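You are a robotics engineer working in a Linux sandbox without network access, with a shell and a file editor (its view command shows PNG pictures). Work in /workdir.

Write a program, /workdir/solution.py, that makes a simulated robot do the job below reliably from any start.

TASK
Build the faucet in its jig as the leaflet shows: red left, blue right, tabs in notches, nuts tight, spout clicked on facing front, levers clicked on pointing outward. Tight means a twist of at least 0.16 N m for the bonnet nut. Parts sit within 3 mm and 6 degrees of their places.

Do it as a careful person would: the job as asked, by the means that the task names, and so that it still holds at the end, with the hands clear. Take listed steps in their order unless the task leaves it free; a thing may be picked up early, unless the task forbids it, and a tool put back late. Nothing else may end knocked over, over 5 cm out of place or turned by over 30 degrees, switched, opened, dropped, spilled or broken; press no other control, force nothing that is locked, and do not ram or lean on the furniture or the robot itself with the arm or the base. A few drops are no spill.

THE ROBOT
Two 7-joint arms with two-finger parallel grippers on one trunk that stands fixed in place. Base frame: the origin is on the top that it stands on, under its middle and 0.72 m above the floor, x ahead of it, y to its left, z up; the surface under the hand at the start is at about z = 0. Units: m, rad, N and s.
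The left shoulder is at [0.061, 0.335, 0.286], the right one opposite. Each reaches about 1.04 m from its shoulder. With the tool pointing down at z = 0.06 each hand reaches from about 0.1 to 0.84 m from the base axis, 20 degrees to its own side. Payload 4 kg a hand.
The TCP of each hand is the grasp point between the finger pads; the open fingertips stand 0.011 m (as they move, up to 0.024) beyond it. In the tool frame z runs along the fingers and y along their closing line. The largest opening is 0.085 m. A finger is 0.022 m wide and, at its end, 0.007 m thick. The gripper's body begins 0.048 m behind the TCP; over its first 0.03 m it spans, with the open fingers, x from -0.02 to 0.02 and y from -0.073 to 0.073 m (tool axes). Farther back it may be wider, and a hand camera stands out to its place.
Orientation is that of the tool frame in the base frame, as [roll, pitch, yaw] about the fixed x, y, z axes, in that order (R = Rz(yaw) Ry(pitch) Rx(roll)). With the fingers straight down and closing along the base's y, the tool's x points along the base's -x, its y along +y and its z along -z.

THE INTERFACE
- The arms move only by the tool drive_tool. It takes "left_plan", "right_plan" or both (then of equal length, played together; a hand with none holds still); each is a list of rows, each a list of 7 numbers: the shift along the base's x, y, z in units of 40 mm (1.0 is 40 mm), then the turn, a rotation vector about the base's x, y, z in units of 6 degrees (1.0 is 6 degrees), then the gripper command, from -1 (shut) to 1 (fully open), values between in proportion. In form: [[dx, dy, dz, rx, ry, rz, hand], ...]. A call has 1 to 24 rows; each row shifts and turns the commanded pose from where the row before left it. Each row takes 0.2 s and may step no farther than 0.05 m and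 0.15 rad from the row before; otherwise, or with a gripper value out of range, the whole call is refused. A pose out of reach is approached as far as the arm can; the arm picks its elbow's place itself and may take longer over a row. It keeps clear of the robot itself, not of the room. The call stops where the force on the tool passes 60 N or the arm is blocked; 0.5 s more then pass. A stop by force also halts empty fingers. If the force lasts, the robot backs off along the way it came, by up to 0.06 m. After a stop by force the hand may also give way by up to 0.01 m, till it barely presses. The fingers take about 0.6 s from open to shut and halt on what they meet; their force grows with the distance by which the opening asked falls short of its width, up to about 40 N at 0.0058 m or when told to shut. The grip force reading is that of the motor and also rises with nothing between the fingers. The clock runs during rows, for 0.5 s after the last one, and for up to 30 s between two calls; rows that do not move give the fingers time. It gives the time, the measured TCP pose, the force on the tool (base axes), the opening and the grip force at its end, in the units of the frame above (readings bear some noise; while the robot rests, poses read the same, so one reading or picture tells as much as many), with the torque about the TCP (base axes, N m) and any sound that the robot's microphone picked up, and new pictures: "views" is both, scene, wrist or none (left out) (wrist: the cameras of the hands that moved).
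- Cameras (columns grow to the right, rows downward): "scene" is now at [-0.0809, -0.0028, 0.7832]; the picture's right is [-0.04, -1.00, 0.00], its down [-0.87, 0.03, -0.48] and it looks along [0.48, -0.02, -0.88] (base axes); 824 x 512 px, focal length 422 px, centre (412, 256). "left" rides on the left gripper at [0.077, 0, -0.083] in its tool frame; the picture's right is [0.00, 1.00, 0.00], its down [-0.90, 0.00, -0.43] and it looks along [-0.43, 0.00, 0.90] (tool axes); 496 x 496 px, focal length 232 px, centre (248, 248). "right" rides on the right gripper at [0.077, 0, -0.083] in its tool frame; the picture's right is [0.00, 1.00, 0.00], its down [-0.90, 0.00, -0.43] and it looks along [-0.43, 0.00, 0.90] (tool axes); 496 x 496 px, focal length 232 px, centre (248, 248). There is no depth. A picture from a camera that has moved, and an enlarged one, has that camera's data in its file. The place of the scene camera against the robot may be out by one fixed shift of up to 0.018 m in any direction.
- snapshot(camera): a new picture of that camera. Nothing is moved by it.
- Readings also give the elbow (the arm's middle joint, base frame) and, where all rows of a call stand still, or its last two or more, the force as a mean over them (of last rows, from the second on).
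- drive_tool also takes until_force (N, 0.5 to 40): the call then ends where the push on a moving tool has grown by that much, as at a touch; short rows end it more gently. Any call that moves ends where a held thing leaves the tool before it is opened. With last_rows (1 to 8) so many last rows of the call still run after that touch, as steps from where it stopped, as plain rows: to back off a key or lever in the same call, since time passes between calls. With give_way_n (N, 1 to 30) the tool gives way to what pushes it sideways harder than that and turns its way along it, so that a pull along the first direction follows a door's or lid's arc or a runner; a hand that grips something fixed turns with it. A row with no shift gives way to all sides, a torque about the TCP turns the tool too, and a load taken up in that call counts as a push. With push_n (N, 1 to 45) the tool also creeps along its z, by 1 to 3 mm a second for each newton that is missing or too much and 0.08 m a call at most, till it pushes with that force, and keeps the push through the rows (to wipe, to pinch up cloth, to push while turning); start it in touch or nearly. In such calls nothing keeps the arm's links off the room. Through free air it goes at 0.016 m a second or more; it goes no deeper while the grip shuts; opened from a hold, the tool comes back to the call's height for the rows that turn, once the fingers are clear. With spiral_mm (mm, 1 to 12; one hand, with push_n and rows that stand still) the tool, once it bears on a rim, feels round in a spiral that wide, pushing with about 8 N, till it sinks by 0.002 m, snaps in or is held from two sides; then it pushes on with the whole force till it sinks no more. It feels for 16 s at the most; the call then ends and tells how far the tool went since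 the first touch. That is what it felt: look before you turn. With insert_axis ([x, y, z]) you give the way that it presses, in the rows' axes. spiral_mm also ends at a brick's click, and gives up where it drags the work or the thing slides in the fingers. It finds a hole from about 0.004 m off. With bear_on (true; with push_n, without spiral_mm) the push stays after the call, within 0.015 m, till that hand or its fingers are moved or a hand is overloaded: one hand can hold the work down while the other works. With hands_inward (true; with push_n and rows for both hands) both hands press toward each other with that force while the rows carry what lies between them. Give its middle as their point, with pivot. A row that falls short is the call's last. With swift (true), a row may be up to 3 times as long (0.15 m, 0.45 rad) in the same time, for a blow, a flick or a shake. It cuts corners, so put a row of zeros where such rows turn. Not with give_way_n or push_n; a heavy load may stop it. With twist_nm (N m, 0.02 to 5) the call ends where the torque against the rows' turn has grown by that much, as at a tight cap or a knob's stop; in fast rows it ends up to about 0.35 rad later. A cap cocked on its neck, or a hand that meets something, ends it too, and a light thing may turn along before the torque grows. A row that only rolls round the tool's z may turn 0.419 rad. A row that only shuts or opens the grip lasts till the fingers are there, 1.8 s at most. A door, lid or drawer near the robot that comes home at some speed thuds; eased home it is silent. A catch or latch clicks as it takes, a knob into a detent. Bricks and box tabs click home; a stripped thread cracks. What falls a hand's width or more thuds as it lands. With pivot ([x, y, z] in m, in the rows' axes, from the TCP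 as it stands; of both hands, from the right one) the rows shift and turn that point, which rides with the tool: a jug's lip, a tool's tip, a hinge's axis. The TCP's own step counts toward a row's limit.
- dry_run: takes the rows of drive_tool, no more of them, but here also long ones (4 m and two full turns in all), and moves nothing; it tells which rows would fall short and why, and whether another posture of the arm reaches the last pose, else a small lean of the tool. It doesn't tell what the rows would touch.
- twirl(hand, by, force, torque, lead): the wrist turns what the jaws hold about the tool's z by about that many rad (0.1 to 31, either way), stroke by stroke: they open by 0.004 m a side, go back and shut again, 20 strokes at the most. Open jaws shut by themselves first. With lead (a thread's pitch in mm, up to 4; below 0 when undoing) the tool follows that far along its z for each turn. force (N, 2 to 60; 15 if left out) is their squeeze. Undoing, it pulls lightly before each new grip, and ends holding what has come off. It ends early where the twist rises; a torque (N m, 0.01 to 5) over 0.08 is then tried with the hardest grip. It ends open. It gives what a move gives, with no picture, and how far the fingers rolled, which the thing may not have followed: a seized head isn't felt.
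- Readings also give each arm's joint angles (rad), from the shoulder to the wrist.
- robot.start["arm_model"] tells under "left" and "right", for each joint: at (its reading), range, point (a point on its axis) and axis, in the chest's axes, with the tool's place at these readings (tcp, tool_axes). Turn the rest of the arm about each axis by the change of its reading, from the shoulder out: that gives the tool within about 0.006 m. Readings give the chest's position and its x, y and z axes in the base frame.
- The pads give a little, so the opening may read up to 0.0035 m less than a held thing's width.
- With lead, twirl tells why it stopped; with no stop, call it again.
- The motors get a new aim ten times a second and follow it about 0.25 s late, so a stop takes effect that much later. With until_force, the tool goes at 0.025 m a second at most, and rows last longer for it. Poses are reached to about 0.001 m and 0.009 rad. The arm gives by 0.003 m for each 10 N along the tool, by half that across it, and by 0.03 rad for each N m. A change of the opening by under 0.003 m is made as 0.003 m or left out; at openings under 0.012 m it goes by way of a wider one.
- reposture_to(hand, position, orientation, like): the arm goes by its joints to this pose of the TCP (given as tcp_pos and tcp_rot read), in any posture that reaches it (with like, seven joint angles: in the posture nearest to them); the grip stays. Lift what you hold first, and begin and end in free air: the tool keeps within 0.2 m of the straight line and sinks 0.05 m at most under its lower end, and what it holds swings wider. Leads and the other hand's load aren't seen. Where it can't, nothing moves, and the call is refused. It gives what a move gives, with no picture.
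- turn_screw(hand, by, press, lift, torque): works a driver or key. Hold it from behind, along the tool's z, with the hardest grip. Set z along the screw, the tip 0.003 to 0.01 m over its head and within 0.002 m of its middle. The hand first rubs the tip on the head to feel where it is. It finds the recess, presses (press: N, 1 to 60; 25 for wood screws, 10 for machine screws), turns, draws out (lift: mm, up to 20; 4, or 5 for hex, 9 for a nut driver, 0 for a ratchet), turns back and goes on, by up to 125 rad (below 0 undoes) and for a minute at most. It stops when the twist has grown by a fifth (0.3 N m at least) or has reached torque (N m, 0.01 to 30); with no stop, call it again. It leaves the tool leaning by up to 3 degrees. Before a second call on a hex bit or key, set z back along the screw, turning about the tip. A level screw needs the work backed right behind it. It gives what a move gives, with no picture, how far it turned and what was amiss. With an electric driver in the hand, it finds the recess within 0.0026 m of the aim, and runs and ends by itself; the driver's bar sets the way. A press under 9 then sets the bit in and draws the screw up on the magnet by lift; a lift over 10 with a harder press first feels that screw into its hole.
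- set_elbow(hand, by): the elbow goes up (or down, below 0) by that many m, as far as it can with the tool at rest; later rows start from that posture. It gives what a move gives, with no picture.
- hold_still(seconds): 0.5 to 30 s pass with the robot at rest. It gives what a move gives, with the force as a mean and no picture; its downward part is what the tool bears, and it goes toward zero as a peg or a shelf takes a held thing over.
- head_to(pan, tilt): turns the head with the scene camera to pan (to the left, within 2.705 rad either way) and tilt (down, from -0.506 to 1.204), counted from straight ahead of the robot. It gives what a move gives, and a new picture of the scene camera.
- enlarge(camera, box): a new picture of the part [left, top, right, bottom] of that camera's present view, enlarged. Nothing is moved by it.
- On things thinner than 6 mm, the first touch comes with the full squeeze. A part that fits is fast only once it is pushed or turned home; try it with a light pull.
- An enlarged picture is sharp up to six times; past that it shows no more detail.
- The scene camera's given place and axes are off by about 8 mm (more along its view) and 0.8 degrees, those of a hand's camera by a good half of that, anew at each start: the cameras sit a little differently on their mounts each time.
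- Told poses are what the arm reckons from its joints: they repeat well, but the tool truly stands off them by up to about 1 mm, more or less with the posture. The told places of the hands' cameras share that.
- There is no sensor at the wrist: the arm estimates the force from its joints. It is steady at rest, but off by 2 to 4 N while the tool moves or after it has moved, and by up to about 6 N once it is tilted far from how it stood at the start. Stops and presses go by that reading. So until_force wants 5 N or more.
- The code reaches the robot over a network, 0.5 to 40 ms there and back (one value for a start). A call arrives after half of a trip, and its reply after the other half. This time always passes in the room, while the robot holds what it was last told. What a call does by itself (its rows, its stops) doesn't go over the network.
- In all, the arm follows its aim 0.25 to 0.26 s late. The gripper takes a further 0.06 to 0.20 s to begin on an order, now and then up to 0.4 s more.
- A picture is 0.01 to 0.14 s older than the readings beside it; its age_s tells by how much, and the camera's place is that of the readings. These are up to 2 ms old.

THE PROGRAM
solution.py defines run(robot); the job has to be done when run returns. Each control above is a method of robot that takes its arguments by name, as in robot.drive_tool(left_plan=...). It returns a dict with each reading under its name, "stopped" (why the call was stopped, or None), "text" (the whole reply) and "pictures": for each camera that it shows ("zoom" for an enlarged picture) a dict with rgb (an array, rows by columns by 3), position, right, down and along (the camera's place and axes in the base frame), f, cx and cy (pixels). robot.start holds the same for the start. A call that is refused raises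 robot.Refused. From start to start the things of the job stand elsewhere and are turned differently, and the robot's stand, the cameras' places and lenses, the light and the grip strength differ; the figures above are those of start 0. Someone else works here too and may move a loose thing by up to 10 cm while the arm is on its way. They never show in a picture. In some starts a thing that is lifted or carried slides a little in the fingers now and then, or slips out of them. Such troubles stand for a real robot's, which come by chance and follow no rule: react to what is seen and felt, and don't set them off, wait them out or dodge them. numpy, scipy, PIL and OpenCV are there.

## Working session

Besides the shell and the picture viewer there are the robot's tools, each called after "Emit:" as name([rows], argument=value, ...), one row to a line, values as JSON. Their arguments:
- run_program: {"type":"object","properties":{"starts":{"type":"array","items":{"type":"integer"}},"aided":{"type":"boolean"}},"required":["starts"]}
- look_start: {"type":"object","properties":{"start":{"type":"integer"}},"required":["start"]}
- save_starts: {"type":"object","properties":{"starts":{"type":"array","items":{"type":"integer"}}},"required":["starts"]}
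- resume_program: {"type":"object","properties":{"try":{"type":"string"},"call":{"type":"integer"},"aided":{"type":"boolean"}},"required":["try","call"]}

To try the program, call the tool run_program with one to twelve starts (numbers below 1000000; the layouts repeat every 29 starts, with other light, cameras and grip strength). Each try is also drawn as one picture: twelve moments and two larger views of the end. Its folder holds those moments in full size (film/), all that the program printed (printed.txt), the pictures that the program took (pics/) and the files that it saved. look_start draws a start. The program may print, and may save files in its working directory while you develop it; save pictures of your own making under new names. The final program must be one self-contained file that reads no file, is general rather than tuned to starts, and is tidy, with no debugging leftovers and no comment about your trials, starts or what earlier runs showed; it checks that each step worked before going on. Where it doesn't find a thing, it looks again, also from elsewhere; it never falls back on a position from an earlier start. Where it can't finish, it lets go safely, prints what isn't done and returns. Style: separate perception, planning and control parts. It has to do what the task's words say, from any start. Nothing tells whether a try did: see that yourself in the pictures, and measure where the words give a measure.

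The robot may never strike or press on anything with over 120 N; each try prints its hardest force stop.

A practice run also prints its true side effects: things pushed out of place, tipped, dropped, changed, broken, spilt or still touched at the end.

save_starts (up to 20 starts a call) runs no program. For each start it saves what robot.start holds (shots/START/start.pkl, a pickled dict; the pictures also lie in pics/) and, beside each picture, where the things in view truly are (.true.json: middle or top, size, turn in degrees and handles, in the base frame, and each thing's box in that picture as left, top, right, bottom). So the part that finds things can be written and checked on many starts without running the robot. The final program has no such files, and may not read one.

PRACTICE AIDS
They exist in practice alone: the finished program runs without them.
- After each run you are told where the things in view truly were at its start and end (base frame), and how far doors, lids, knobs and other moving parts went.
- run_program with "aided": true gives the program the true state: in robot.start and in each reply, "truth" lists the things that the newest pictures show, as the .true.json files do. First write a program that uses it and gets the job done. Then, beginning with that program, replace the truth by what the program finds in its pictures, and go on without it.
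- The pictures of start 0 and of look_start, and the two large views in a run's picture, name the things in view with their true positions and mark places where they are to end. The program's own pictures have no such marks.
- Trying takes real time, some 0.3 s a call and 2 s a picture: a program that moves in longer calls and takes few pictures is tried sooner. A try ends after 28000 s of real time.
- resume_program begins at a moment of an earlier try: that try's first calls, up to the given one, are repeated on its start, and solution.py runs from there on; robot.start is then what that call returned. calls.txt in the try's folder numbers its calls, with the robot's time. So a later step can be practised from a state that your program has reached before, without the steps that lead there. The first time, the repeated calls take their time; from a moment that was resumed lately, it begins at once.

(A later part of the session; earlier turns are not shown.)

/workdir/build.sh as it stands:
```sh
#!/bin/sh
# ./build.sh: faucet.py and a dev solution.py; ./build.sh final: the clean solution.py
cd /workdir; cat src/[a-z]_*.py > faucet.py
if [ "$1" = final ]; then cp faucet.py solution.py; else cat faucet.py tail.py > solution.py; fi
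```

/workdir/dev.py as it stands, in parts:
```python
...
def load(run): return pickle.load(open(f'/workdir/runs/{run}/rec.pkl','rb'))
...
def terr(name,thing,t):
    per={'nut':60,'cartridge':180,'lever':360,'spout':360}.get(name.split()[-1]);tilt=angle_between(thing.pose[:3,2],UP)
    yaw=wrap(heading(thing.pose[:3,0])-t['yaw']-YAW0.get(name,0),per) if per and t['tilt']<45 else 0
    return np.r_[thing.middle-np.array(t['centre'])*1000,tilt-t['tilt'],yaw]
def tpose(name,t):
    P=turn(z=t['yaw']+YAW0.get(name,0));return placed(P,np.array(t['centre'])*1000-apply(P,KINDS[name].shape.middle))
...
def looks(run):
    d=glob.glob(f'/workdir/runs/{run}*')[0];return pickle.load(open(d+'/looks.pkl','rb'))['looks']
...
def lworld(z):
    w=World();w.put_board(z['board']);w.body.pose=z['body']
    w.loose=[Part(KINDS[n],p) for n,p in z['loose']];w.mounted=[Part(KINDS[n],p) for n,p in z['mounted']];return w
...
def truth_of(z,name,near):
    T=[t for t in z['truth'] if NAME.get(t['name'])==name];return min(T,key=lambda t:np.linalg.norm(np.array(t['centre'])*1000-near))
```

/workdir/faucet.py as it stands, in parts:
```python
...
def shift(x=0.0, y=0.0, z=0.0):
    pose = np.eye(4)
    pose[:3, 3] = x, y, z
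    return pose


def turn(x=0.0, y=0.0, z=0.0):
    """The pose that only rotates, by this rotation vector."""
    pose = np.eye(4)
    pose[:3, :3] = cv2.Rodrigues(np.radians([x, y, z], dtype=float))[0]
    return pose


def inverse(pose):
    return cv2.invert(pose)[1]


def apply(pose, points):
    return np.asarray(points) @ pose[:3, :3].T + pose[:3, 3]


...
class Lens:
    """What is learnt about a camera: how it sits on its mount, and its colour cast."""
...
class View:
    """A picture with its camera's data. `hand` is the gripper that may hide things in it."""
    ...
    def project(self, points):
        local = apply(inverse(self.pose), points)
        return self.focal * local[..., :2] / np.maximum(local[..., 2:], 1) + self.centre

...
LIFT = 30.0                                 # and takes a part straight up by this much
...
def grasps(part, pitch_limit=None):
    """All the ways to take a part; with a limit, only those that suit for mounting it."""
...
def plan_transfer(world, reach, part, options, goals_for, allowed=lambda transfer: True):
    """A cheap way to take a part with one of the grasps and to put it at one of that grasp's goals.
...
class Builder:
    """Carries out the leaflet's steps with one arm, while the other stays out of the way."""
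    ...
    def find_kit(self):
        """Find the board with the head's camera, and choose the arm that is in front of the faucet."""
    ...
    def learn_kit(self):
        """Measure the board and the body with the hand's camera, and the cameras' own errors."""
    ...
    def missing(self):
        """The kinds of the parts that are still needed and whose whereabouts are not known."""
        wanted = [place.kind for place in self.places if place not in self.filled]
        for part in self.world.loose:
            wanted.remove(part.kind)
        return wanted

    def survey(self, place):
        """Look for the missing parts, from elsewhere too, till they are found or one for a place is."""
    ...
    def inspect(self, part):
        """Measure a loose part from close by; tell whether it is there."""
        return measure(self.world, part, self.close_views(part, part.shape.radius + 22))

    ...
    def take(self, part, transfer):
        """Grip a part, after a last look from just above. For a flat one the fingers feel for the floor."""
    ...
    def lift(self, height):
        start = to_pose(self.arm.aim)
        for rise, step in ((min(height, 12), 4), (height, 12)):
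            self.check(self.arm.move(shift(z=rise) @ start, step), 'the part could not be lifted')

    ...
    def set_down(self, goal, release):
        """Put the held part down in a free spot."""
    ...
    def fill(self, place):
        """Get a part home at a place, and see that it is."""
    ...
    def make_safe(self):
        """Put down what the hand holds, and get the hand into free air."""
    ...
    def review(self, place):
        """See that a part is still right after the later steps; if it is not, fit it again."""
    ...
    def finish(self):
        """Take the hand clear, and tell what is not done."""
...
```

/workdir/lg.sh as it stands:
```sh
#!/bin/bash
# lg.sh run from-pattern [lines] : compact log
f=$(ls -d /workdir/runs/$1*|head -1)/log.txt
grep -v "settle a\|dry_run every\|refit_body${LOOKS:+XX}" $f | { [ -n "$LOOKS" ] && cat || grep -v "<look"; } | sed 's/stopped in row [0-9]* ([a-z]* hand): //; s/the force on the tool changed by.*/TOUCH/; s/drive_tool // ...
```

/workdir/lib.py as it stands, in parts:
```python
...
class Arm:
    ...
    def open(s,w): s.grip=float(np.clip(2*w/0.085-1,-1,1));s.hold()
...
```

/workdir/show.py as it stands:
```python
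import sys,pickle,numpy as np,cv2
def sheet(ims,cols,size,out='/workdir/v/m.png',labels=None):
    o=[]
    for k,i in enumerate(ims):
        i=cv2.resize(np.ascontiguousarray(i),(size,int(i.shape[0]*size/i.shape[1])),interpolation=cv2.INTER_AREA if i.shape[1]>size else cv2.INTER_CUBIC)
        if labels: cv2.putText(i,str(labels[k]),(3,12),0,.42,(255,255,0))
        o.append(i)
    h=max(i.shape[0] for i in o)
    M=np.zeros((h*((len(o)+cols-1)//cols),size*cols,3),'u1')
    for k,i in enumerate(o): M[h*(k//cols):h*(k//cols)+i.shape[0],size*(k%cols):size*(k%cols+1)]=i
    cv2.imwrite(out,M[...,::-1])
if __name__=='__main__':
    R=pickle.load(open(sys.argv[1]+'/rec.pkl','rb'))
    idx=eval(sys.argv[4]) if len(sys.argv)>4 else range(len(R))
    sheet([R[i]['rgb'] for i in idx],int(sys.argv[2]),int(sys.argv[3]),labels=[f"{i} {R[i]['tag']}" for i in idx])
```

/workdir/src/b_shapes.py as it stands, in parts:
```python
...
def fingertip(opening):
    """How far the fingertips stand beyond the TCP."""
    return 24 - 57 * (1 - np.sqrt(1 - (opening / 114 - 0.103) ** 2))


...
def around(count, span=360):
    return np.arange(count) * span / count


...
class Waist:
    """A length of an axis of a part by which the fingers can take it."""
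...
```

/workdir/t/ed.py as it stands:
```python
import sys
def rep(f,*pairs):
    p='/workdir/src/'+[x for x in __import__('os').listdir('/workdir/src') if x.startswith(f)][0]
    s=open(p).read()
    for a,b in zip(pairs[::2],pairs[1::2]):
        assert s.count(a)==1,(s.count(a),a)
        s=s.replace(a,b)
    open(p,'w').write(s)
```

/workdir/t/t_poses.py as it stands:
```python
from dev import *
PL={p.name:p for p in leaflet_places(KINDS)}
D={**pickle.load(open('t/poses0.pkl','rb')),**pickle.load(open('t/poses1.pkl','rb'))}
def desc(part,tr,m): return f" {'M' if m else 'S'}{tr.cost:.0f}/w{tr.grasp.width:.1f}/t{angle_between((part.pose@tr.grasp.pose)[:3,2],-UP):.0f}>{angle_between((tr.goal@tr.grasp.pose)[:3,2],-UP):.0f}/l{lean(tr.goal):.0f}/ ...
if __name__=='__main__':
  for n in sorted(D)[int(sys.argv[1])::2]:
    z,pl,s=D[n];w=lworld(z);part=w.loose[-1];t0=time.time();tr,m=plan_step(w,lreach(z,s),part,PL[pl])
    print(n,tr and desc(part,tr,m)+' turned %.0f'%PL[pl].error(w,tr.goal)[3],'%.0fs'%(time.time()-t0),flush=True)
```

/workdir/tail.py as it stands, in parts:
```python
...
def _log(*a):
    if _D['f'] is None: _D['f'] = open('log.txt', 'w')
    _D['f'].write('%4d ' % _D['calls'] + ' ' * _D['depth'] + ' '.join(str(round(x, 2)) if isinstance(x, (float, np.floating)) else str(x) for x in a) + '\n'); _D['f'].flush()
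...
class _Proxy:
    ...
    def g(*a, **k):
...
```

```bash
cd /workdir && cat > t/hook_gap.py <<'EOF'
# practice only: leave the rod in the gap behind the jig, to exercise the clearing of the spout
def _run(robot):
    rng = np.random.default_rng(int(abs(robot.start['left_tcp_pos'][0] * 1e7 + robot.start['pictures']['scene']['position'][0] * 1e9)) + 1)
    b = Builder(robot)
    try:
        b.find_kit(); b.learn_kit()
        if b.missing(): b.survey(b.places[0])
        w, arm = b.world, b.arm
        for p in b.places[7:9]: b.fill(p)
        place = b.places[9]
        rod = next(p for p in w.loose if p.kind is place.kind)
        spout = next(p for p in w.loose if p.kind.name == 'spout')
        try:
            b.inspect(rod)
            spot = w.board.pose @ shift(rng.uniform(-10, 20), 6, 14)
            goals = [(0, spot @ turn(x=-6) @ turn(z=s)) for s in around(24)] + [(3, spot @ turn(z=s)) for s in around(24)]
            tr = plan_transfer(w, arm.reach, rod, grasps(rod, 20), lambda g: goals, functools.partial(b.is_possible, rod))
            b.take(rod, tr); b.lift(LIFT); b.set_down(tr.goal, tr.release)
            w.loose.remove(rod)
        except Setback as e:
            print('hook', e); b.make_safe()
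        step, n = plan_step, [0]
        def forced(world, reach, part, pl, allowed):
            r = step(world, reach, part, pl, allowed)
            if pl is place and not spout.staged and r[0] is not None:
                print('hook: forcing'); part.pushes = 2
                return None, False
            return r
        globals()['plan_step'] = forced
        room = Builder.make_room
        def make_room(s, part):
            room(s, part); n[0] += 1
            if n[0] > 3 and not spout.staged: globals()['plan_step'] = step
        Builder.make_room = make_room
        for p in b.places[9:11]: b.fill(p)
        for p in b.places[9:11]: b.review(p)
    except Exception as e: print('Giving up', e); _log(traceback.format_exc())
    b.places = b.places[7:11]
    b.finish()
EOF
cp t/hook_gap.py hook.py; sleep 100; tail -n +50 t/zone_other.txt; pkill -f t_zone
```

```text
bell 9 [81.  4.] h217 l94  S19/w44.2/t43>43/l94/g3,7 26s
red lever 0 [30.  1.] h15 l0  S6/w9.4/t36>36/l0/g7,7 3s
```

Emit:
run_program(starts=[301,302,297,304,299,306], aided=true)

```text
start 301: the program ran to its end; ended at 499 s after 265 calls; force stops 0; side effects: none; picture: runs/037_start301/film.png
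truly, at the start (base frame, m): red valve cartridge middle [0.693, -0.064, 0.042], turned 134.0 degrees; packing ring middle [0.63, 0.082, 0.022], turned -180.0 degrees; handle bell middle [0.188, -0.046, 0.035], turned 57.0 degrees; blue valve cartridge middle [0.529, 0.182, 0.009], turned -164.0 degrees; packing ring middle [0.63, 0.017, 0.022], turned -180.0 degrees; handle bell middle [0.286, 0.008, 0.035], turned 101.0 degrees; spout collar middle [0.593, 0.152, 0.011], turned 152.0 degrees; lift rod middle [0.639, -0.054, 0.051], turned -180.0 degrees; bonnet nut middle [0.695, 0.082, 0.02], turned -180.0 degrees; red dot lever middle [0.135, 0.053, 0.024], turned 90.0 degrees; bonnet nut middle [0.695, 0.012, 0.02], turned -180.0 degrees; blue dot lever middle [0.21, 0.071, 0.02], turned -65.0 degrees; gooseneck spout middle [0.415, -0.058, 0.082], turned -90.0 degrees; leaflet middle [0.471, -0.278, 0.133], turned -179.0 degrees; faucet body middle [0.42, 0.062, 0.06], turned -180.0 degrees; faucet parts board middle [0.42, -0.008, 0.036], turned -180.0 degrees
truly, at the end (base frame, m): red valve cartridge middle [0.693, -0.064, 0.042], turned 134.0 degrees; packing ring middle [0.63, 0.082, 0.022], turned -180.0 degrees; handle bell middle [0.369, 0.062, 0.087], turned 87.0 degrees; blue valve cartridge middle [0.529, 0.182, 0.009], turned -164.0 degrees; packing ring middle [0.63, 0.017, 0.022], turned -180.0 degrees; handle bell middle [0.471, 0.062, 0.087], turned 137.0 degrees; spout collar middle [0.593, 0.152, 0.011], turned 152.0 degrees; lift rod middle [0.421, 0.041, 0.103], turned -15.0 degrees; bonnet nut middle [0.695, 0.082, 0.02], turned -180.0 degrees; red dot lever middle [0.135, 0.053, 0.024], turned 90.0 degrees; bonnet nut middle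 [0.695, 0.012, 0.02], turned -180.0 degrees; blue dot lever middle [0.21, 0.071, 0.02], turned -65.0 degrees; gooseneck spout middle [0.42, 0.107, 0.157], turned -179.0 degrees; leaflet middle [0.471, -0.278, 0.133], turned -179.0 degrees
hook: forcing
lift rod: the fingers did not close on the part
The faucet is built.

start 302: the program ran to its end; ended at 517 s after 262 calls; force stops 0; side effects: none; picture: runs/037_start302/film.png
truly, at the start (base frame, m): red valve cartridge middle [0.546, 0.087, 0.042], turned 21.0 degrees; packing ring middle [0.63, 0.082, 0.022], turned -180.0 degrees; handle bell middle [0.229, -0.034, 0.035], turned -154.0 degrees; blue valve cartridge middle [0.528, 0.17, 0.03], turned -179.0 degrees; packing ring middle [0.63, 0.017, 0.022], turned -180.0 degrees; handle bell middle [0.189, 0.154, 0.023], turned -152.0 degrees; spout collar middle [0.54, 0.016, 0.023], turned -129.0 degrees; lift rod middle [0.639, -0.054, 0.051], turned -180.0 degrees; bonnet nut middle [0.695, 0.082, 0.02], turned -180.0 degrees; red dot lever middle [0.135, 0.053, 0.024], turned 90.0 degrees; bonnet nut middle [0.706, -0.001, 0.02], turned 35.0 degrees; blue dot lever middle [0.195, 0.053, 0.024], turned -90.0 degrees; gooseneck spout middle [0.415, -0.058, 0.082], turned -90.0 degrees; leaflet middle [0.431, -0.275, 0.133], turned -179.0 degrees; faucet body middle [0.42, 0.062, 0.06], turned 180.0 degrees; faucet parts board middle [0.42, -0.008, 0.036], turned 180.0 degrees
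truly, at the end (base frame, m): red valve cartridge middle [0.546, 0.087, 0.042], turned 21.0 degrees; packing ring middle [0.63, 0.082, 0.022], turned 180.0 degrees; handle bell middle [0.472, 0.062, 0.087], turned -119.0 degrees; blue valve cartridge middle [0.528, 0.17, 0.03], turned -179.0 degrees; packing ring middle [0.63, 0.017, 0.022], turned -180.0 degrees; handle bell middle [0.369, 0.063, 0.087], turned -143.0 degrees; spout collar middle [0.54, 0.016, 0.023], turned -129.0 degrees; lift rod middle [0.421, 0.039, 0.103], turned -81.0 degrees; bonnet nut middle [0.695, 0.082, 0.02], turned 180.0 degrees; red dot lever middle [0.135, 0.053, 0.024], turned 90.0 degrees; bonnet nut middle [0.706, -0.001, 0.02], turned 35.0 degrees; blue dot lever middle [0.195, 0.053, 0.024], turned -90.0 degrees; gooseneck spout middle [0.42, 0.107, 0.157], turned 180.0 degrees; leaflet middle [0.431, -0.275, 0.133], turned -179.0 degrees
hook: forcing
lift rod: the fingers did not close on the part
The faucet is built.

start 297: the program ran to its end; ended at 541 s after 313 calls; force stops 0; side effects: none; picture: runs/037_start297/film.png
truly, at the start (base frame, m): red valve cartridge middle [0.069, -0.147, 0.03], turned 5.0 degrees; packing ring middle [0.17, -0.082, 0.022], turned 0.0 degrees; handle bell middle [0.62, -0.148, 0.029], turned 157.0 degrees; blue valve cartridge middle [0.294, 0.019, 0.042], turned 136.0 degrees; packing ring middle [0.17, -0.017, 0.022], turned 0.0 degrees; handle bell middle [0.542, 0.036, 0.035], turned -121.0 degrees; spout collar middle [0.301, -0.137, 0.019], turned -154.0 degrees; lift rod middle [0.16, 0.053, 0.051], turned 0.0 degrees; bonnet nut middle [0.101, -0.074, 0.02], turned 27.0 degrees; red dot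 lever middle [0.665, -0.053, 0.024], turned -90.0 degrees; bonnet nut middle [0.105, -0.012, 0.02], turned 0.0 degrees; blue dot lever middle [0.605, -0.053, 0.024], turned 90.0 degrees; gooseneck spout middle [0.385, 0.058, 0.082], turned 90.0 degrees; faucet body middle [0.38, -0.062, 0.06], turned 0.0 degrees; leaflet middle [0.48, 0.27, 0.133], turned 4.0 degrees; faucet parts board middle [0.38, 0.008, 0.036], turned 0.0 degrees
truly, at the end (base frame, m): red valve cartridge middle [0.069, -0.147, 0.03], turned 5.0 degrees; packing ring middle [0.17, -0.082, 0.022], turned 0.0 degrees; handle bell middle [0.43, -0.062, 0.087], turned -94.0 degrees; blue valve cartridge middle [0.294, 0.019, 0.042], turned 136.0 degrees; packing ring middle [0.17, -0.017, 0.022], turned 0.0 degrees; handle bell middle [0.328, -0.061, 0.087], turned -106.0 degrees; spout collar middle [0.301, -0.137, 0.018], turned -154.0 degrees; lift rod middle [0.378, -0.038, 0.103], turned 166.0 degrees; bonnet nut middle [0.101, -0.074, 0.02], turned 27.0 degrees; red dot lever middle [0.665, -0.053, 0.024], turned -90.0 degrees; bonnet nut middle [0.105, -0.012, 0.02], turned 0.0 degrees; blue dot lever middle [0.605, -0.053, 0.024], turned 90.0 degrees; gooseneck spout middle [0.38, -0.107, 0.157], turned 1.0 degrees; leaflet middle [0.48, 0.27, 0.133], turned 4.0 degrees
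right bell: the part is no longer where it was
right bell: the part is not where it was expected
hook: forcing
lift rod: the fingers cannot get at the part
The faucet is built.

start 304: the program ran to its end; ended at 491 s after 264 calls; force stops 0; side effects: none; picture: runs/037_start304/film.png
truly, at the start (base frame, m): red valve cartridge middle [0.493, 0.152, 0.03], turned -29.0 degrees; packing ring middle [0.63, 0.082, 0.022], turned 180.0 degrees; handle bell middle [0.178, -0.038, 0.035], turned -82.0 degrees; blue valve cartridge middle [0.553, 0.049, 0.042], turned 171.0 degrees; packing ring middle [0.63, 0.017, 0.022], turned -180.0 degrees; handle bell middle [0.319, -0.034, 0.035], turned 3.0 degrees; spout collar middle [0.497, -0.013, 0.023], turned -21.0 degrees; lift rod middle [0.64, -0.053, 0.051], turned -180.0 degrees; bonnet nut middle [0.695, 0.082, 0.02], turned 180.0 degrees; red dot lever middle [0.135, 0.053, 0.024], turned 90.0 degrees; bonnet nut middle [0.696, 0.031, 0.02], turned 101.0 degrees; blue dot lever middle [0.195, 0.053, 0.024], turned -90.0 degrees; gooseneck spout middle [0.415, -0.058, 0.082], turned -90.0 degrees; faucet body middle [0.42, 0.062, 0.06], turned 180.0 degrees; leaflet middle [0.43, -0.269, 0.133], turned -179.0 degrees; faucet parts board middle [0.42, -0.008, 0.036], turned 180.0 degrees
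truly, at the end (base frame, m): red valve cartridge middle [0.493, 0.152, 0.03], turned -29.0 degrees; packing ring middle [0.63, 0.082, 0.022], turned 180.0 degrees; handle bell middle [0.37, 0.061, 0.087], turned -52.0 degrees; blue valve cartridge middle [0.553, 0.049, 0.042], turned 171.0 degrees; packing ring middle [0.63, 0.017, 0.022], turned 180.0 degrees; handle bell middle [0.472, 0.061, 0.087], turned 37.0 degrees; spout collar middle [0.497, -0.013, 0.023], turned -21.0 degrees; lift rod middle [0.42, 0.037, 0.103], turned -72.0 degrees; bonnet nut middle [0.695, 0.082, 0.02], turned 180.0 degrees; red dot lever middle [0.135, 0.053, 0.024], turned 90.0 degrees; bonnet nut middle [0.696, 0.031, 0.02], turned 101.0 degrees; blue dot lever middle [0.195, 0.053, 0.024], turned -90.0 degrees; gooseneck spout middle [0.42, 0.107, 0.157], turned 180.0 degrees; leaflet middle [0.43, -0.275, 0.133], turned -178.0 degrees
hook: forcing
lift rod: the fingers did not close on the part
The faucet is built.

start 299: the program ran to its end; ended at 482 s after 273 calls; force stops 0; side effects: none; picture: runs/037_start299/film.png
truly, at the start (base frame, m): red valve cartridge middle [0.288, -0.149, 0.03], turned -34.0 degrees; packing ring middle [0.17, -0.082, 0.022], turned 0.0 degrees; handle bell middle [0.623, 0.036, 0.035], turned -154.0 degrees; blue valve cartridge middle [0.085, 0.039, 0.042], turned -137.0 degrees; packing ring middle [0.17, -0.017, 0.022], turned 0.0 degrees; handle bell middle [0.522, -0.002, 0.035], turned -80.0 degrees; spout collar middle [0.23, 0.053, 0.023], turned 0.0 degrees; lift rod middle [0.16, 0.053, 0.051], turned 0.0 degrees; bonnet nut middle [0.105, -0.082, 0.02], turned 0.0 degrees; red dot lever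 middle [0.694, -0.054, 0.016], turned -176.0 degrees; bonnet nut middle [0.105, -0.012, 0.02], turned 0.0 degrees; blue dot lever middle [0.605, -0.053, 0.024], turned 90.0 degrees; gooseneck spout middle [0.385, 0.058, 0.082], turned 90.0 degrees; leaflet middle [0.416, 0.271, 0.133], turned 2.0 degrees; faucet body middle [0.38, -0.062, 0.06], turned 0.0 degrees; faucet parts board middle [0.38, 0.008, 0.036], turned 0.0 degrees
truly, at the end (base frame, m): red valve cartridge middle [0.288, -0.149, 0.03], turned -34.0 degrees; packing ring middle [0.17, -0.082, 0.022], turned 0.0 degrees; handle bell middle [0.43, -0.063, 0.087], turned -150.0 degrees; blue valve cartridge middle [0.085, 0.039, 0.042], turned -137.0 degrees; packing ring middle [0.17, -0.017, 0.022], turned 0.0 degrees; handle bell middle [0.329, -0.062, 0.087], turned -63.0 degrees; spout collar middle [0.23, 0.053, 0.023], turned 0.0 degrees; lift rod middle [0.381, -0.039, 0.103], turned -35.0 degrees; bonnet nut middle [0.105, -0.082, 0.02], turned 0.0 degrees; red dot lever middle [0.694, -0.053, 0.016], turned 178.0 degrees; bonnet nut middle [0.105, -0.012, 0.02], turned 0.0 degrees; blue dot lever middle [0.605, -0.053, 0.024], turned 90.0 degrees; gooseneck spout middle [0.379, -0.107, 0.157], turned 0.0 degrees; leaflet middle [0.416, 0.271, 0.133], turned 2.0 degrees
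lift rod: the fingers cannot get at the part
The faucet is built.

start 306: the program ran to its end; ended at 646 s after 373 calls; force stops 0; side effects: none; picture: runs/037_start306/film.png
truly, at the start (base frame, m): red valve cartridge middle [0.515, 0.149, 0.03], turned 158.0 degrees; packing ring middle [0.63, 0.082, 0.022], turned 180.0 degrees; handle bell middle [0.265, 0.077, 0.035], turned -180.0 degrees; blue valve cartridge middle [0.525, 0.002, 0.042], turned 133.0 degrees; packing ring middle [0.63, 0.017, 0.022], turned 180.0 degrees; handle bell middle [0.193, 0.164, 0.023], turned -76.0 degrees; spout collar middle [0.568, 0.168, 0.011], turned 91.0 degrees; lift rod middle [0.64, -0.053, 0.051], turned -180.0 degrees; bonnet nut middle [0.707, 0.091, 0.02], turned -148.0 degrees; red dot lever middle [0.135, 0.053, 0.024], turned 90.0 degrees; bonnet nut middle [0.688, -0.008, 0.02], turned 57.0 degrees; blue dot lever middle [0.195, 0.053, 0.024], turned -90.0 degrees; gooseneck spout middle [0.415, -0.058, 0.082], turned -90.0 degrees; faucet body middle [0.42, 0.062, 0.06], turned 180.0 degrees; leaflet middle [0.457, -0.284, 0.133], turned 179.0 degrees; faucet parts board middle [0.42, -0.008, 0.036], turned 180.0 degrees
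truly, at the end (base frame, m): red valve cartridge middle [0.515, 0.149, 0.03], turned 158.0 degrees; packing ring middle [0.63, 0.082, 0.022], turned -180.0 degrees; handle bell middle [0.471, 0.061, 0.087], turned -165.0 degrees; blue valve cartridge middle [0.525, 0.002, 0.042], turned 133.0 degrees; packing ring middle [0.63, 0.017, 0.022], turned -180.0 degrees; handle bell middle [0.369, 0.061, 0.087], turned -57.0 degrees; spout collar middle [0.568, 0.168, 0.011], turned 91.0 degrees; lift rod middle [0.418, 0.04, 0.103], turned 134.0 degrees; bonnet nut middle [0.707, 0.091, 0.02], turned -149.0 degrees; red dot lever middle [0.135, 0.053, 0.024], turned 90.0 degrees; bonnet nut middle [0.688, -0.008, 0.02], turned 57.0 degrees; blue dot lever middle [0.195, 0.053, 0.024], turned -90.0 degrees; gooseneck spout middle [0.42, 0.107, 0.157], turned 179.0 degrees; leaflet middle [0.457, -0.284, 0.133], turned 179.0 degrees
right bell: the part slipped out of the fingers
lift rod: the fingers cannot get at the part
lift rod: the part slipped out of the fingers
spout: the part slipped out of the fingers
spout: the hand was stopped on its way: stopped in row 3 (left hand): the held thing left the tool; the commanded pose is now the measured one
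The faucet is built.
```

```bash
cd /workdir && rm hook.py; for s in 301 304 297; do echo == $s; ./lg.sh 037_start$s "make_room" 32 | grep -v "quality\|locate"; done
```

```text
== 301
 138 make_room
 138 <plan_push [388.4 -104.2 39. -0. -24. 269.9] [0. 11. 0.] [399.1 -11.3 16.2 86.9 -109.5] (28.6s)
 138 inspect
 143 sift spout [414.3 -57.9 80.7]
 144 take
 145 grip 34.9
 150 . {'until_force': 9} t 287.2 [379.3 -73.8 144.1] F [-0.2 -0.9 4.2] w 34.9 None 
 151 grip 0.0
 151 . {} t 288.7 [377.1 -76.1 148.5] F [-1.1 -0.4 2.1] w 0.0 the held thing left the tool; the comman 
 153 SETBACK take the fingers did not close on the part
 153 make_safe
 153 inspect
 160 <plan_step mounts False cost 24.09 w 13.6 lean 86.35 open 19.6 27.6 [397.1 -90.2 39.8 36.3 -1. 268.5] [420.9 247.1 28.3 -36.3 1. 88.5] (15.4s)
 160 take
 161 grip 19.6
 166 . {'until_force': 9} t 325.1 [397. -90.1 40.6] F [0.7 -0.9 2.3] w 19.6 None 
 168 grip 13.2
 168 <take opening 13.2 of 13.6 
 170 set_down
 175 <fit_in_hand 1 0.7 change [-1.1 -0.3 0.8] [0. -1.9 -0.1] ERR[-0.4 -0.3 0.8 -1.8 0. ] 
 176 <hold_at miss [-0. 0.5 0.2] [-0.3 0.3 -0.1] 
 177 . {'until_force': 5} t 348.9 [421.5 247.5 27.3] F [1.7 3.8 6. ] w 13.2 None 
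 179 inspect
== 304
 147 make_room
 147 <plan_push None None [418.2 -11.2 15.3 86.1 -95.8] (32.4s)
 147 inspect
 152 sift spout [414.7 -58.5 82.1]
 153 take
 154 grip 34.8
 159 . {'until_force': 9} t 300.4 [377.7 -75.4 144.4] F [0.9 -1.7 0.3] w 34.8 None 
 160 grip 0.0
 162 SETBACK take the fingers did not close on the part
 162 make_safe
 162 inspect
 168 sift rod [410.3 -49.1 20.1]
 169 <plan_step mounts True cost 10.35 w 13.6 lean 0.15 open 19.6 27.6 [401. -92.1 39.3 37.5 -8.1 257.8] [410.6 23.1 147.8 43.3 -25.1 59.7] 
 169 take
 170 grip 19.7
 176 . {'until_force': 9} t 330.4 [400. -92.7 37.8] F [0.9 -1.7 -0.6] w 19.7 None 
 179 grip 13.2
 179 <take opening 13.2 of 13.6 
 181 carry
 187 <fit_in_hand 1 0.53 change [0.1 -0.1 1. ] [0.1 0.2 -0.2] ERR[-1. -2.5 0.5 -3.7 0. ] 
 187 insert
 189 <hold_at miss [0.3 -0.1 -0.3] [-0.4 0. -0. ] 
== 297
 169 make_room
 169 <plan_push None None [382.4 2.1 12.8 83.5 89. ] (32.9s)
 169 inspect
 175 take
 176 grip 35.7
 181 . {'until_force': 9} t 342.3 [366.6 40.7 141. ] F [0.6 -0.4 0.3] w 35.7 None 
 182 grip 22.9
 182 <take opening 22.9 of 21.2 
 184 set_down
 189 <fit_in_hand 2 0.21 change [1.2 0.8 2.6] [0.7 -0.3 -1. ] ERR[-0.9 3.5 3. -2.7 0. ] (1.2s)
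 191 <fit_in_hand 2 0.25 change [7.6 7.3 -1.2] [-1.3 1.8 -5.9] ERR[-2. 0.2 3.6 -4.3 0. ] 
 193 <fit_in_hand 2 0.46 change [-0.4 3.4 -2.8] [-3.5 -2. -1.4] ERR[-1.6 0.7 2. -0.9 0. ] 
 197 <hold_at miss [0.2 -0.9 -0.4] [-0.4 -0.3 -0. ] 
 198 . {'until_force': 5} t 361.9 [518.3 -245.8 35.9] F [-0.8 0.1 0.4] w 20.8 TOUCH
 200 make_safe
 200 inspect
 208 <plan_step mounts True cost 11.02 w 13.6 lean 0.08 open 22.6 27.6 [387.3 83. 39.7 -34.4 2.2 -273.6] [395.5 -48.6 147.7 25.6 42.9 -211. ] 
 208 take
 209 grip 22.9
 215 . {'until_force': 9} t 393.0 [386.7 83.3 39.3] F [0.5 1.2 0.3] w 22.9 None 
 216 grip 13.3
 216 <take opening 13.3 of 13.6 
 218 carry
 219 ELBOW set from -22.98 to -16.73 [220. 27. 442.1] moved [0.1 0.2 -0.2]
```

```bash
cd /workdir && export OPENBLAS_NUM_THREADS=1 PYTHONPATH=$PYTHONPATH:/workdir:/workdir/t && cat > t/t_leaf.py <<'EOF'
from dev import *
import glob
for d in sorted(glob.glob('runs/03[3457]_start*')+glob.glob('runs/03[012]_start*')):
    try: L=pickle.load(open(d+'/looks.pkl','rb'))['looks']
    except Exception: continue
    last=None;out=[]
    for i,z in enumerate(L):
        T=[t for t in z['truth'] or [] if t['name']=='leaflet']
        if T:
            c=np.array(T[0]['centre'])*1000
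            if last is not None and np.linalg.norm(c-last[0])>0.9: out.append((last[1],z['calls'],(c-last[0]).round(1).tolist()))
            last=c,z['calls']
    if out: print(d,out)
EOF
python3 t/t_leaf.py; grep -h -A12 '"leaflet"' shots/14/pics/*scene.true.json | head -30 | tr -d ' \n'
```

```text
runs/030_start49 [(445, 454, [0.0, -4.0, 0.0])]
runs/032_start150 [(996, 1010, [-1.0, -1.0, 0.0])]
runs/037_start304 [(173, 187, [0.0, -6.0, 0.0])]
{"time_s":0.0,"things":[{"name":"redvalvecartridge","centre":[0.493,0.152,0.03],"size":[0.018,0.024,0.06],"yaw":-29.0,"tilt":0,"foot_top_z":[0.0,0.06],"box":[392,181,401,202]},{"name":"packingring","centre":[0.63,0.082,0.022],"size":[0.023,0.023,0.004],"yaw":180.0,"tilt":0,"foot_top_z":[0.02,0.024],"box":[431,150,441,158]},{"name":"handlebell","centre":[0.178,-0.038,0.035],"size":[0.047,0.047,0.046],"yaw":-82.0,"tilt":0,"foot_top_z":[0.012,0.058],"box":[449,324,475,353]},{"name":"bluevalvecartridge","centre":[0.553,0.049,0.042],"size":[0.018,0.024,0.06],"yaw":171.0,"tilt":0,"foot_top_z":[0.012,0.072],"box":[440,164,451,185]},{"name":"packingring","centre":[0.63,0.017,0.022],"size":[0.023,0.023,0.004],"yaw":-180.0,"tilt":0,"foot_top_z":[0.02,0.024],"box":[458,153,468,161]},{"name":"handlebell","centre":[0.319,-0.034,0.035],"size":[0.047,0.047,0.046],"yaw":3.0,"tilt":0,"foot_top_z":[0.012,0.058],"box":[457,259,481,286]},{"name":"spoutcollar","centre":[0.497,-0.013,0.023],"size":[0.034,0.032,0.022],"yaw":-21.0,"tilt":0,"foot_top_z":[0.012,0.034],"box":[461,195,476,212]},{"name":"liftrod","centre":[0.64,-0.053,0.051],"size":[0.014,0.014,0.078],"yaw":-180.0,"tilt":0,"foot_top_z":[0.012,0.09],"box":[492,136,500,156]},{"name":"bonnetnut","centre":[0.695,0.082,0.02],"size":[0.031,0.036,0.016],"yaw":180.0,"tilt":0,"foot_top_z":[0.012,0.028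],"box":[433,128,447,142]},{"name":"reddotlever","centre":[0.135,0.053,0.024],"size":[0.071,0.023,0.024],"yaw":90.0,"tilt":0,"foot_top_z":[0.012,0.037],"box":[391,343,430,358]},{"name":"bonnetnut","centre":[0.696,0.031,0.02],"size":[0.031,0.036,0.016],"yaw":101.0,"tilt":0,"foot_top_z":[0.012,0.028],"box":[454,131,467,145]},{"name":"bluedotlever","centre":[0.195,0.053,0.024],"size":[0.071,0.023,0.024],"yaw":-90.0,"tilt":0,"foot_top_z":[0.012,0.037],"box":[398,313,435,328]},{"name":"gooseneckspout","centre":[0.415,-0.058,0.082],"size":[0.024,0.117,0.141],"yaw":-90.0,"tilt":0,"foot_top_z":[0.012,0.153],"box":[481,189,501,247]},{"name":"leaflet","centre":[0.43,-0.269,0.133],"size":[0.42,0.193,0.265],"yaw":-179.0,"tilt":0,"foot_top_z":[0.0,0.265],"box":[535,87,696,352]},{"name":"faucetbody","centre":[0.42,0.062,0.06],"size":[0.158,0.056,0.088],"yaw":180.0,"tilt":0,"foot_top_z":[0.016,0.104],"box":[413,183,448,250]},{"name":"faucetpartsboard","centre":[0.42,-0.008,0.036],"size":[0.64,0.27,0.072],"yaw":180.0,"tilt":0,"foot_top_z":[0.0,0.072],"box":[368,123,530,394]}]}
```

```bash
cd /workdir && export OPENBLAS_NUM_THREADS=1 PYTHONPATH=$PYTHONPATH:/workdir:/workdir/t && cat > t/t_leaf2.py <<'EOF'
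from dev import *
import json,glob
ims=[]
for s in range(29):
    T=json.load(open(glob.glob(f'shots/{s}/pics/*scene.true.json')[0]))['things'];g=lambda n:[t for t in T if t['name']==n]
    if not g('leaflet'): print(s,'none');continue
    t=g('leaflet')[0];B=shift(380,8) if s in(0,7,9,23,24) else shift(420,-8)@turn(z=180)
    P=shift(*np.array(t['centre'][:2])*1000)@turn(z=t['yaw']);c=apply(inverse(B)@P,[(-210,-96.5,0),(210,-96.5,0)])
    print(s,t['size'],c[:,:2].round().tolist())
    if s in(14,9):
        v=View(pickle.load(open(f'shots/{s}/start.pkl','rb'))['pictures']['scene'],Lens());im=cv2.resize(v.rgb,None,fx=2,fy=2)
        for dy,col in((139,(0,255,0)),(193,(255,0,0))):
            u=v.project(apply(P,[(-210,-96.5,0),(210,-96.5,0),(210,-96.5+dy,265),(-210,-96.5+dy,265)]))*2
            cv2.polylines(im,[u.astype(np.int32)],True,col,1)
        x=int(np.clip(u[:,0].mean()-300,0,1048));ims.append(im[60:860,x:x+600])
cv2.imwrite('v/m.png',np.hstack(ims)[...,::-1])
EOF
python3 t/t_leaf2.py
```

```text
0 [0.42, 0.193, 0.265] [[-176.0, 178.0], [244.0, 178.0]]
1 [0.42, 0.193, 0.265] [[-196.0, 169.0], [224.0, 170.0]]
2 [0.42, 0.193, 0.265] [[-203.0, 177.0], [217.0, 170.0]]
3 [0.42, 0.193, 0.265] [[-210.0, 168.0], [210.0, 153.0]]
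4 [0.42, 0.193, 0.265] [[-217.0, 174.0], [203.0, 174.0]]
5 [0.42, 0.193, 0.265] [[-199.0, 171.0], [221.0, 156.0]]
6 [0.42, 0.193, 0.265] [[-199.0, 176.0], [221.0, 183.0]]
7 [0.42, 0.193, 0.265] [[-103.0, 151.0], [316.0, 180.0]]
8 [0.42, 0.193, 0.265] [[-281.0, 180.0], [139.0, 173.0]]
9 [0.42, 0.193, 0.265] [[-171.0, 159.0], [249.0, 174.0]]
10 [0.42, 0.193, 0.265] [[-224.0, 153.0], [196.0, 168.0]]
11 [0.42, 0.193, 0.265] [[-259.0, 170.0], [161.0, 177.0]]
12 [0.42, 0.193, 0.265] [[-219.0, 167.0], [201.0, 174.0]]
13 [0.42, 0.193, 0.265] [[-226.0, 171.0], [194.0, 164.0]]
14 [0.42, 0.193, 0.265] [[-218.0, 161.0], [202.0, 168.0]]
15 [0.42, 0.193, 0.265] [[-250.0, 172.0], [170.0, 165.0]]
16 [0.42, 0.193, 0.265] [[-249.0, 183.0], [171.0, 176.0]]
17 [0.42, 0.193, 0.265] [[-211.0, 152.0], [209.0, 153.0]]
18 [0.42, 0.193, 0.265] [[-290.0, 151.0], [130.0, 173.0]]
19 [0.42, 0.193, 0.265] [[-214.0, 164.0], [206.0, 171.0]]
20 [0.42, 0.193, 0.265] [[-257.0, 180.0], [163.0, 158.0]]
21 [0.42, 0.193, 0.265] [[-233.0, 153.0], [187.0, 168.0]]
22 [0.42, 0.193, 0.265] [[-174.0, 152.0], [246.0, 174.0]]
23 [0.42, 0.193, 0.265] [[-143.0, 150.0], [276.0, 179.0]]
24 [0.42, 0.193, 0.265] [[-170.0, 158.0], [250.0, 173.0]]
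25 [0.42, 0.193, 0.265] [[-226.0, 151.0], [194.0, 173.0]]
26 [0.42, 0.193, 0.265] [[-224.0, 152.0], [196.0, 174.0]]
27 [0.42, 0.193, 0.265] [[-226.0, 169.0], [194.0, 176.0]]
28 [0.42, 0.193, 0.265] [[-200.0, 154.0], [220.0, 155.0]]
```

View /workdir/v/m.png

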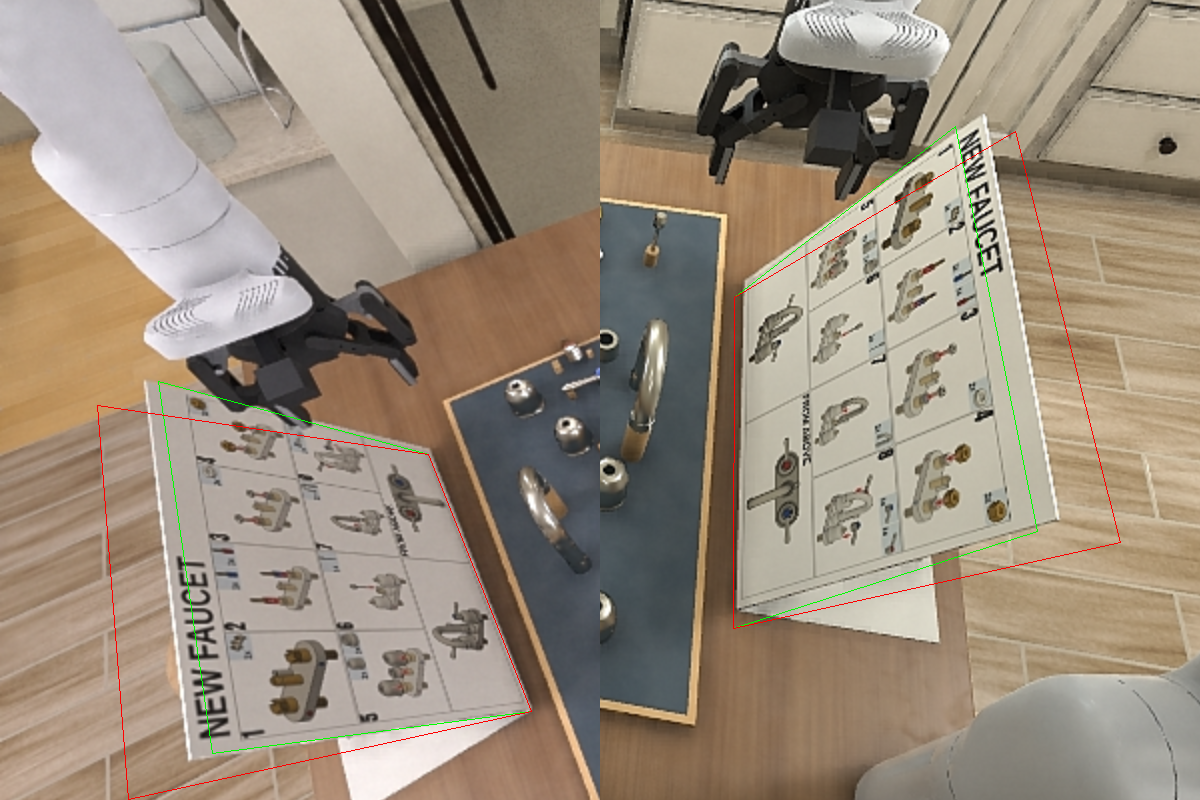

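```bash
cd /workdir && export OPENBLAS_NUM_THREADS=1 PYTHONPATH=$PYTHONPATH:/workdir:/workdir/t && cat > t/t_arch.py <<'EOF'
from dev import *
import glob
for s,c in((301,150),(304,159),(297,181),(302,0),(299,0),(306,0)):
    D=pickle.load(open(f'runs/037_start{s}/looks.pkl','rb'));L=D['looks']
    z=[z for z in L if 'make_room' in z['tag'] and 'take' in z['tag']][0]
    w=lworld(z);sp=[p for p in w.loose if p.kind.name=='spout'][0];t=truth_of(z,'spout',sp.middle);TP=tpose('spout',t)
    print(s,'err',terr('spout',sp,t))
    for q in D['q']:
        if z['calls']<q[0]<z['calls']+5:
            tool=q[2];a=np.radians(np.arange(0,181.));ax=apply(inverse(tool@shift(z=fingertip(21.2)))@TP,np.c_[45-45*np.cos(a),0*a,82+45*np.sin(a)])
            print('  ',q[0],[ax[np.argmin(np.abs(ax[:,0]-x)+.1*np.abs(ax[:,2]))].round(1).tolist() for x in(-11,0,11)])
EOF
python3 t/t_arch.py; cat t_plan.py
```

```text
301 err [-0.68  0.07 -1.32  0.04  0.03]
   149 [[-10.8, 0.7, 44.5], [0.0, -0.4, 43.4], [10.9, 0.4, 44.1]]
   150 [[-11.2, 0.9, -0.5], [-0.4, -0.3, -1.7], [11.3, 0.5, -1.0]]
   151 [[-11.1, 2.6, 4.4], [-0.3, 1.5, 3.3], [10.6, 2.3, 4.1]]
   152 [[-11.0, 2.5, 4.3], [-0.2, 1.4, 3.2], [10.7, 2.2, 4.0]]
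304 err [-0.35 -0.46  0.09  0.03  0.03]
   158 [[-10.6, 0.6, 46.4], [0.2, -0.6, 45.3], [11.1, 0.2, 46.0]]
   159 [[-11.0, 0.7, 1.6], [-0.1, -0.6, 0.2], [10.8, 0.0, 0.8]]
   160 [[-10.7, 1.2, 1.6], [0.1, -0.1, 0.3], [11.0, 0.5, 0.9]]
   161 [[-10.7, 1.2, 1.6], [0.1, -0.1, 0.3], [11.0, 0.5, 0.9]]
297 err [ 0.13  1.18 -0.28  0.69 -0.21]
   180 [[-10.7, -0.7, 47.6], [-0.1, -2.0, 41.1], [10.9, 0.0, 35.5]]
   181 [[-10.8, 0.0, 3.0], [-0.2, -1.5, -3.5], [10.8, 0.4, -9.2]]
   182 [[-11.2, 3.5, 3.5], [-0.2, 0.9, -3.6], [10.7, 1.9, -9.6]]
   183 [[-11.2, 10.8, 6.7], [-0.0, 9.0, -0.3], [10.9, 10.9, -6.1]]
302 err [ 0.   -0.54 -0.67  0.02  0.01]
   146 [[-10.7, -0.1, 45.0], [0.2, -1.2, 43.9], [11.1, -0.4, 44.7]]
   147 [[-11.3, 0.6, 0.4], [0.4, -0.7, -0.9], [11.3, 0.2, -0.1]]
   148 [[-11.3, 0.5, 0.4], [0.4, -0.7, -0.8], [11.3, 0.1, -0.0]]
   149 [[-11.3, 0.6, 0.4], [0.4, -0.7, -0.9], [11.3, 0.2, -0.1]]
299 err [-1.   -0.57 -1.99  0.04 -0.13]
   144 [[-11.1, 1.1, 50.1], [-0.2, -1.6, 42.8], [10.7, -0.6, 36.7]]
   145 [[-11.0, 1.0, 3.4], [-0.1, -1.4, -3.8], [10.8, -0.3, -9.8]]
   146 [[-11.2, 0.9, 5.4], [0.2, -2.0, -2.2], [11.1, -1.0, -8.3]]
   147 [[-10.7, 4.7, 5.5], [-0.3, 1.0, -1.8], [11.1, 1.0, -8.6]]
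306 err [-0.49  0.25 -1.39  0.01  0.09]
   185 [[-10.9, -0.1, 48.7], [0.2, 1.8, 41.7], [11.2, 0.2, 35.9]]
   186 [[-11.0, -0.5, 3.9], [0.2, 1.5, -3.1], [11.2, -0.2, -8.9]]
   187 [[-11.0, -3.1, 4.2], [-0.1, -0.3, -2.9], [10.9, -1.2, -8.9]]
   188 [[-11.2, -9.8, 7.1], [0.0, -8.4, 0.1], [11.0, -10.6, -5.6]]
from dev import *
import json
LOC=pickle.load(open('loc.pkl','rb'))
def layout(s):
    T={}
    for c in ['scene','left','right']:
        for x in json.load(open(f'shots/{s}/pics/000_{c}.true.json'))['things']: T[x['name'],tuple(x['centre'])]=x
    T=list(T.values());b=[t for t in T if 'board' in t['name']][0]
    w=World();w.put_board(shift(b['centre'][0]*1000,b['centre'][1]*1000)@turn(z=b['yaw']))
    for t in T:
        n=NAME.get(t['name'])
        if not n: continue
        k=KINDS[n];c=np.array(t['centre'])*1000;loc=apply(inverse(w.board.pose),c)
        if t['tilt']<1: P=tpose(n,t);P[2,3]=round(t['foot_top_z'][0]*1000)
        else:
            if 'lever' in n: A=turn(z=t['yaw']+YAW0.get(n,0))@turn(y=t['tilt'])
            elif 'cart' in n: A=turn(z=t['yaw']+90)@turn(y=90)@turn(z=90)
            else: A=w.board.pose@turn(z=-90 if loc[1]<-135 else 180)@turn(y=t['tilt'])
            P=placed(A,0);P=placed(P,c-apply(P,k.shape.middle))
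        for o in LOC:
            if o[0]==s%29 and o[2]==n and o[4]['tilt']>3 and np.linalg.norm(np.array(o[4]['centre'])*1000-c)<3: P=o[3]
        w.loose.append(Part(k,P))
    return w
if __name__=='__main__':
  for s in map(int,sys.argv[1:]):
    w=layout(s);st=pickle.load(open(f'shots/{s}/start.pkl','rb'));reach=Reach(st,'left' if w.body.pose[1,1]<0 else 'right');out=[];t0=time.time()
    for place in leaflet_places(KINDS):
        c=[p for p in w.loose if p.kind is place.kind]
        if not c: out.append(place.name+' unseen');continue
        part=min(c,key=lambda p:np.linalg.norm(p.middle-(w.body.pose@place.home)[:3,3]));o=''
        for k in range(4):
            tr,m=plan_step(w,reach,part,place)
            if tr is None: o+=' NONE';break
            if not m or tr.cost>4 or k: o+=f" {'M' if m else 'S'}{tr.cost:.0f}/p{angle_between(tr.grasp.pose[:3,2],-UP):.0f}/t{angle_between((part.pose@tr.grasp.pose)[:3,2],-UP):.0f}/g{(tr.opening-tr.grasp.width)/2:.0f},{(tr.release-tr.grasp.width)/2:.0f}"
            part.pose=tr.goal;part.staged=True
            if m: break
        part.pose=w.body.pose@place.home;w.loose.remove(part);w.mounted.append(part)
        if o: out.append(place.name+o)
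    print(s,round(time.time()-t0),'; '.join(out),flush=True)
```

```bash
cd /workdir/t && export OPENBLAS_NUM_THREADS=1 PYTHONPATH=$PYTHONPATH:/workdir:/workdir/t && cat > e61.py <<'EOF'
from ed import rep
rep('b',"""(-10, 340), at=shift(0, 146) @ turn(x=-35.7), step=40))""","""(-10, 315), at=shift(0, 148) @ turn(x=-30), step=40))""",
"""    mounts: bool = True           # whether the part can be put on its place by it
""","""    mounts: bool = True           # whether the part can be put on its place by it
    bite: float = 0.3             # how far the fingertips must reach past the axis at least
""","""    arch = [Waist(-9, 9, 21.2, -9, dict.fromkeys(around(24), 3), bend, mounts=False) for bend in bends]
""","""    arch = [Waist(-9, 9, 21.2, -9, dict.fromkeys(around(24), 3), bend, mounts=False, bite=5.5)
            for bend in bends]
""")
rep('d',"depth - 0.3)","depth - waist.bite)")
EOF
python3 e61.py && cd .. && ./build.sh && (python3 t_plan.py $(seq 0 28) > t/plan61.txt 2>&1 &) ; cd /workdir; python3 t/t_zone.py lay 201 203; sleep 200; cat t/plan61.txt
```

```text
201 9 (' S21/w21.2/t47>48/l86/g7,7', array([ -60.  , -215.01,   19.63]), array([ 92.9 ,   9.07, 107.31])) 44s
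201 2 (' S21/w21.2/t47>48/l86/g7,7', array([ -60.  , -215.01,   19.63]), array([ 92.9 ,   9.07, 107.31])) 51s
203 9 (' S20/w21.2/t47>48/l86/g7,7', array([  90.01, -215.02,   19.46]), array([ 92.9 ,  -9.07, 107.31])) 50s
203 2 (' S20/w21.2/t47>48/l86/g7,7', array([   0.01, -215.02,   19.5 ]), array([ 92.9 ,  -9.07, 107.31])) 40s
0 33 right cartridge S25/p90/t0/g7,7 S7/p60/t30/g7,7 M0/p0/t4/g7,7; right nut S8/p30/t30/g7,7 M1/p0/t0/g7,7
1 1 
2 2 collar S3/p10/t10/g7,7 M4/p0/t0/g7,3
3 3 right nut S1/p10/t10/g4,7 M1/p0/t0/g7,7; left lever S5/p0/t4/g7,7 M3/p0/t0/g7,7
4 1 
5 1 
6 2 
7 4 left nut M5/p0/t0/g7,7; right nut S8/p30/t30/g7,7 M1/p0/t0/g7,7; collar S4/p20/t24/g7,7 M4/p0/t0/g7,3
8 2 left bell M4/p20/t22/g7,7; left lever S6/p40/t24/g7,7 M3/p0/t0/g7,7
9 4 right nut S8/p30/t30/g7,7 M1/p0/t0/g7,7; left lever S4/p30/t1/g3,7 M2/p0/t0/g7,7
10 42 right cartridge S13/p105/t13/g7,7 S8/p50/t42/g7,7 M0/p0/t2/g7,7; right lever M7/p0/t0/g7,7
11 3 right cartridge S8/p60/t33/g7,7 M0/p0/t4/g7,7; right lever M6/p0/t17/g7,7
12 1 right nut S2/p10/t10/g7,7 M1/p0/t0/g7,7
13 2 collar S7/p40/t20/g7,7 M4/p0/t0/g7,3
14 1 
15 35 right cartridge S14/p105/t15/g7,7 S8/p50/t40/g7,7 M0/p0/t2/g7,7; left lever M6/p0/t18/g4,7
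16 1 
17 1 
18 1 collar S7/p40/t11/g7,7 M4/p0/t0/g7,3
19 4 right cartridge S8/p60/t31/g7,7 M0/p0/t4/g7,7; collar S5/p10/t10/g7,7 M4/p0/t0/g7,3; left lever S5/p21/t19/g4,7 M0/p0/t0/g7,7
20 2 left lever S5/p30/t11/g4,7 M3/p0/t0/g7,7
21 1 
22 1 
23 4 right nut S8/p30/t30/g7,7 M1/p0/t0/g7,7; collar S4/p10/t10/g7,7 M4/p0/t0/g7,3; left lever S5/p20/t11/g4,7 M2/p0/t0/g7,7
24 35 left cartridge S16/p90/t30/g7,7 S7/p60/t33/g7,7 M0/p0/t4/g7,7; right cartridge S8/p50/t42/g7,7 M0/p0/t2/g7,7; left nut S5/p10/t10/g7,7 M1/p0/t0/g7,7; collar S5/p20/t24/g7,7 M4/p0/t0/g7,3
25 1 
26 1 
27 1 
28 1 collar M5/p0/t29/g7,3
```

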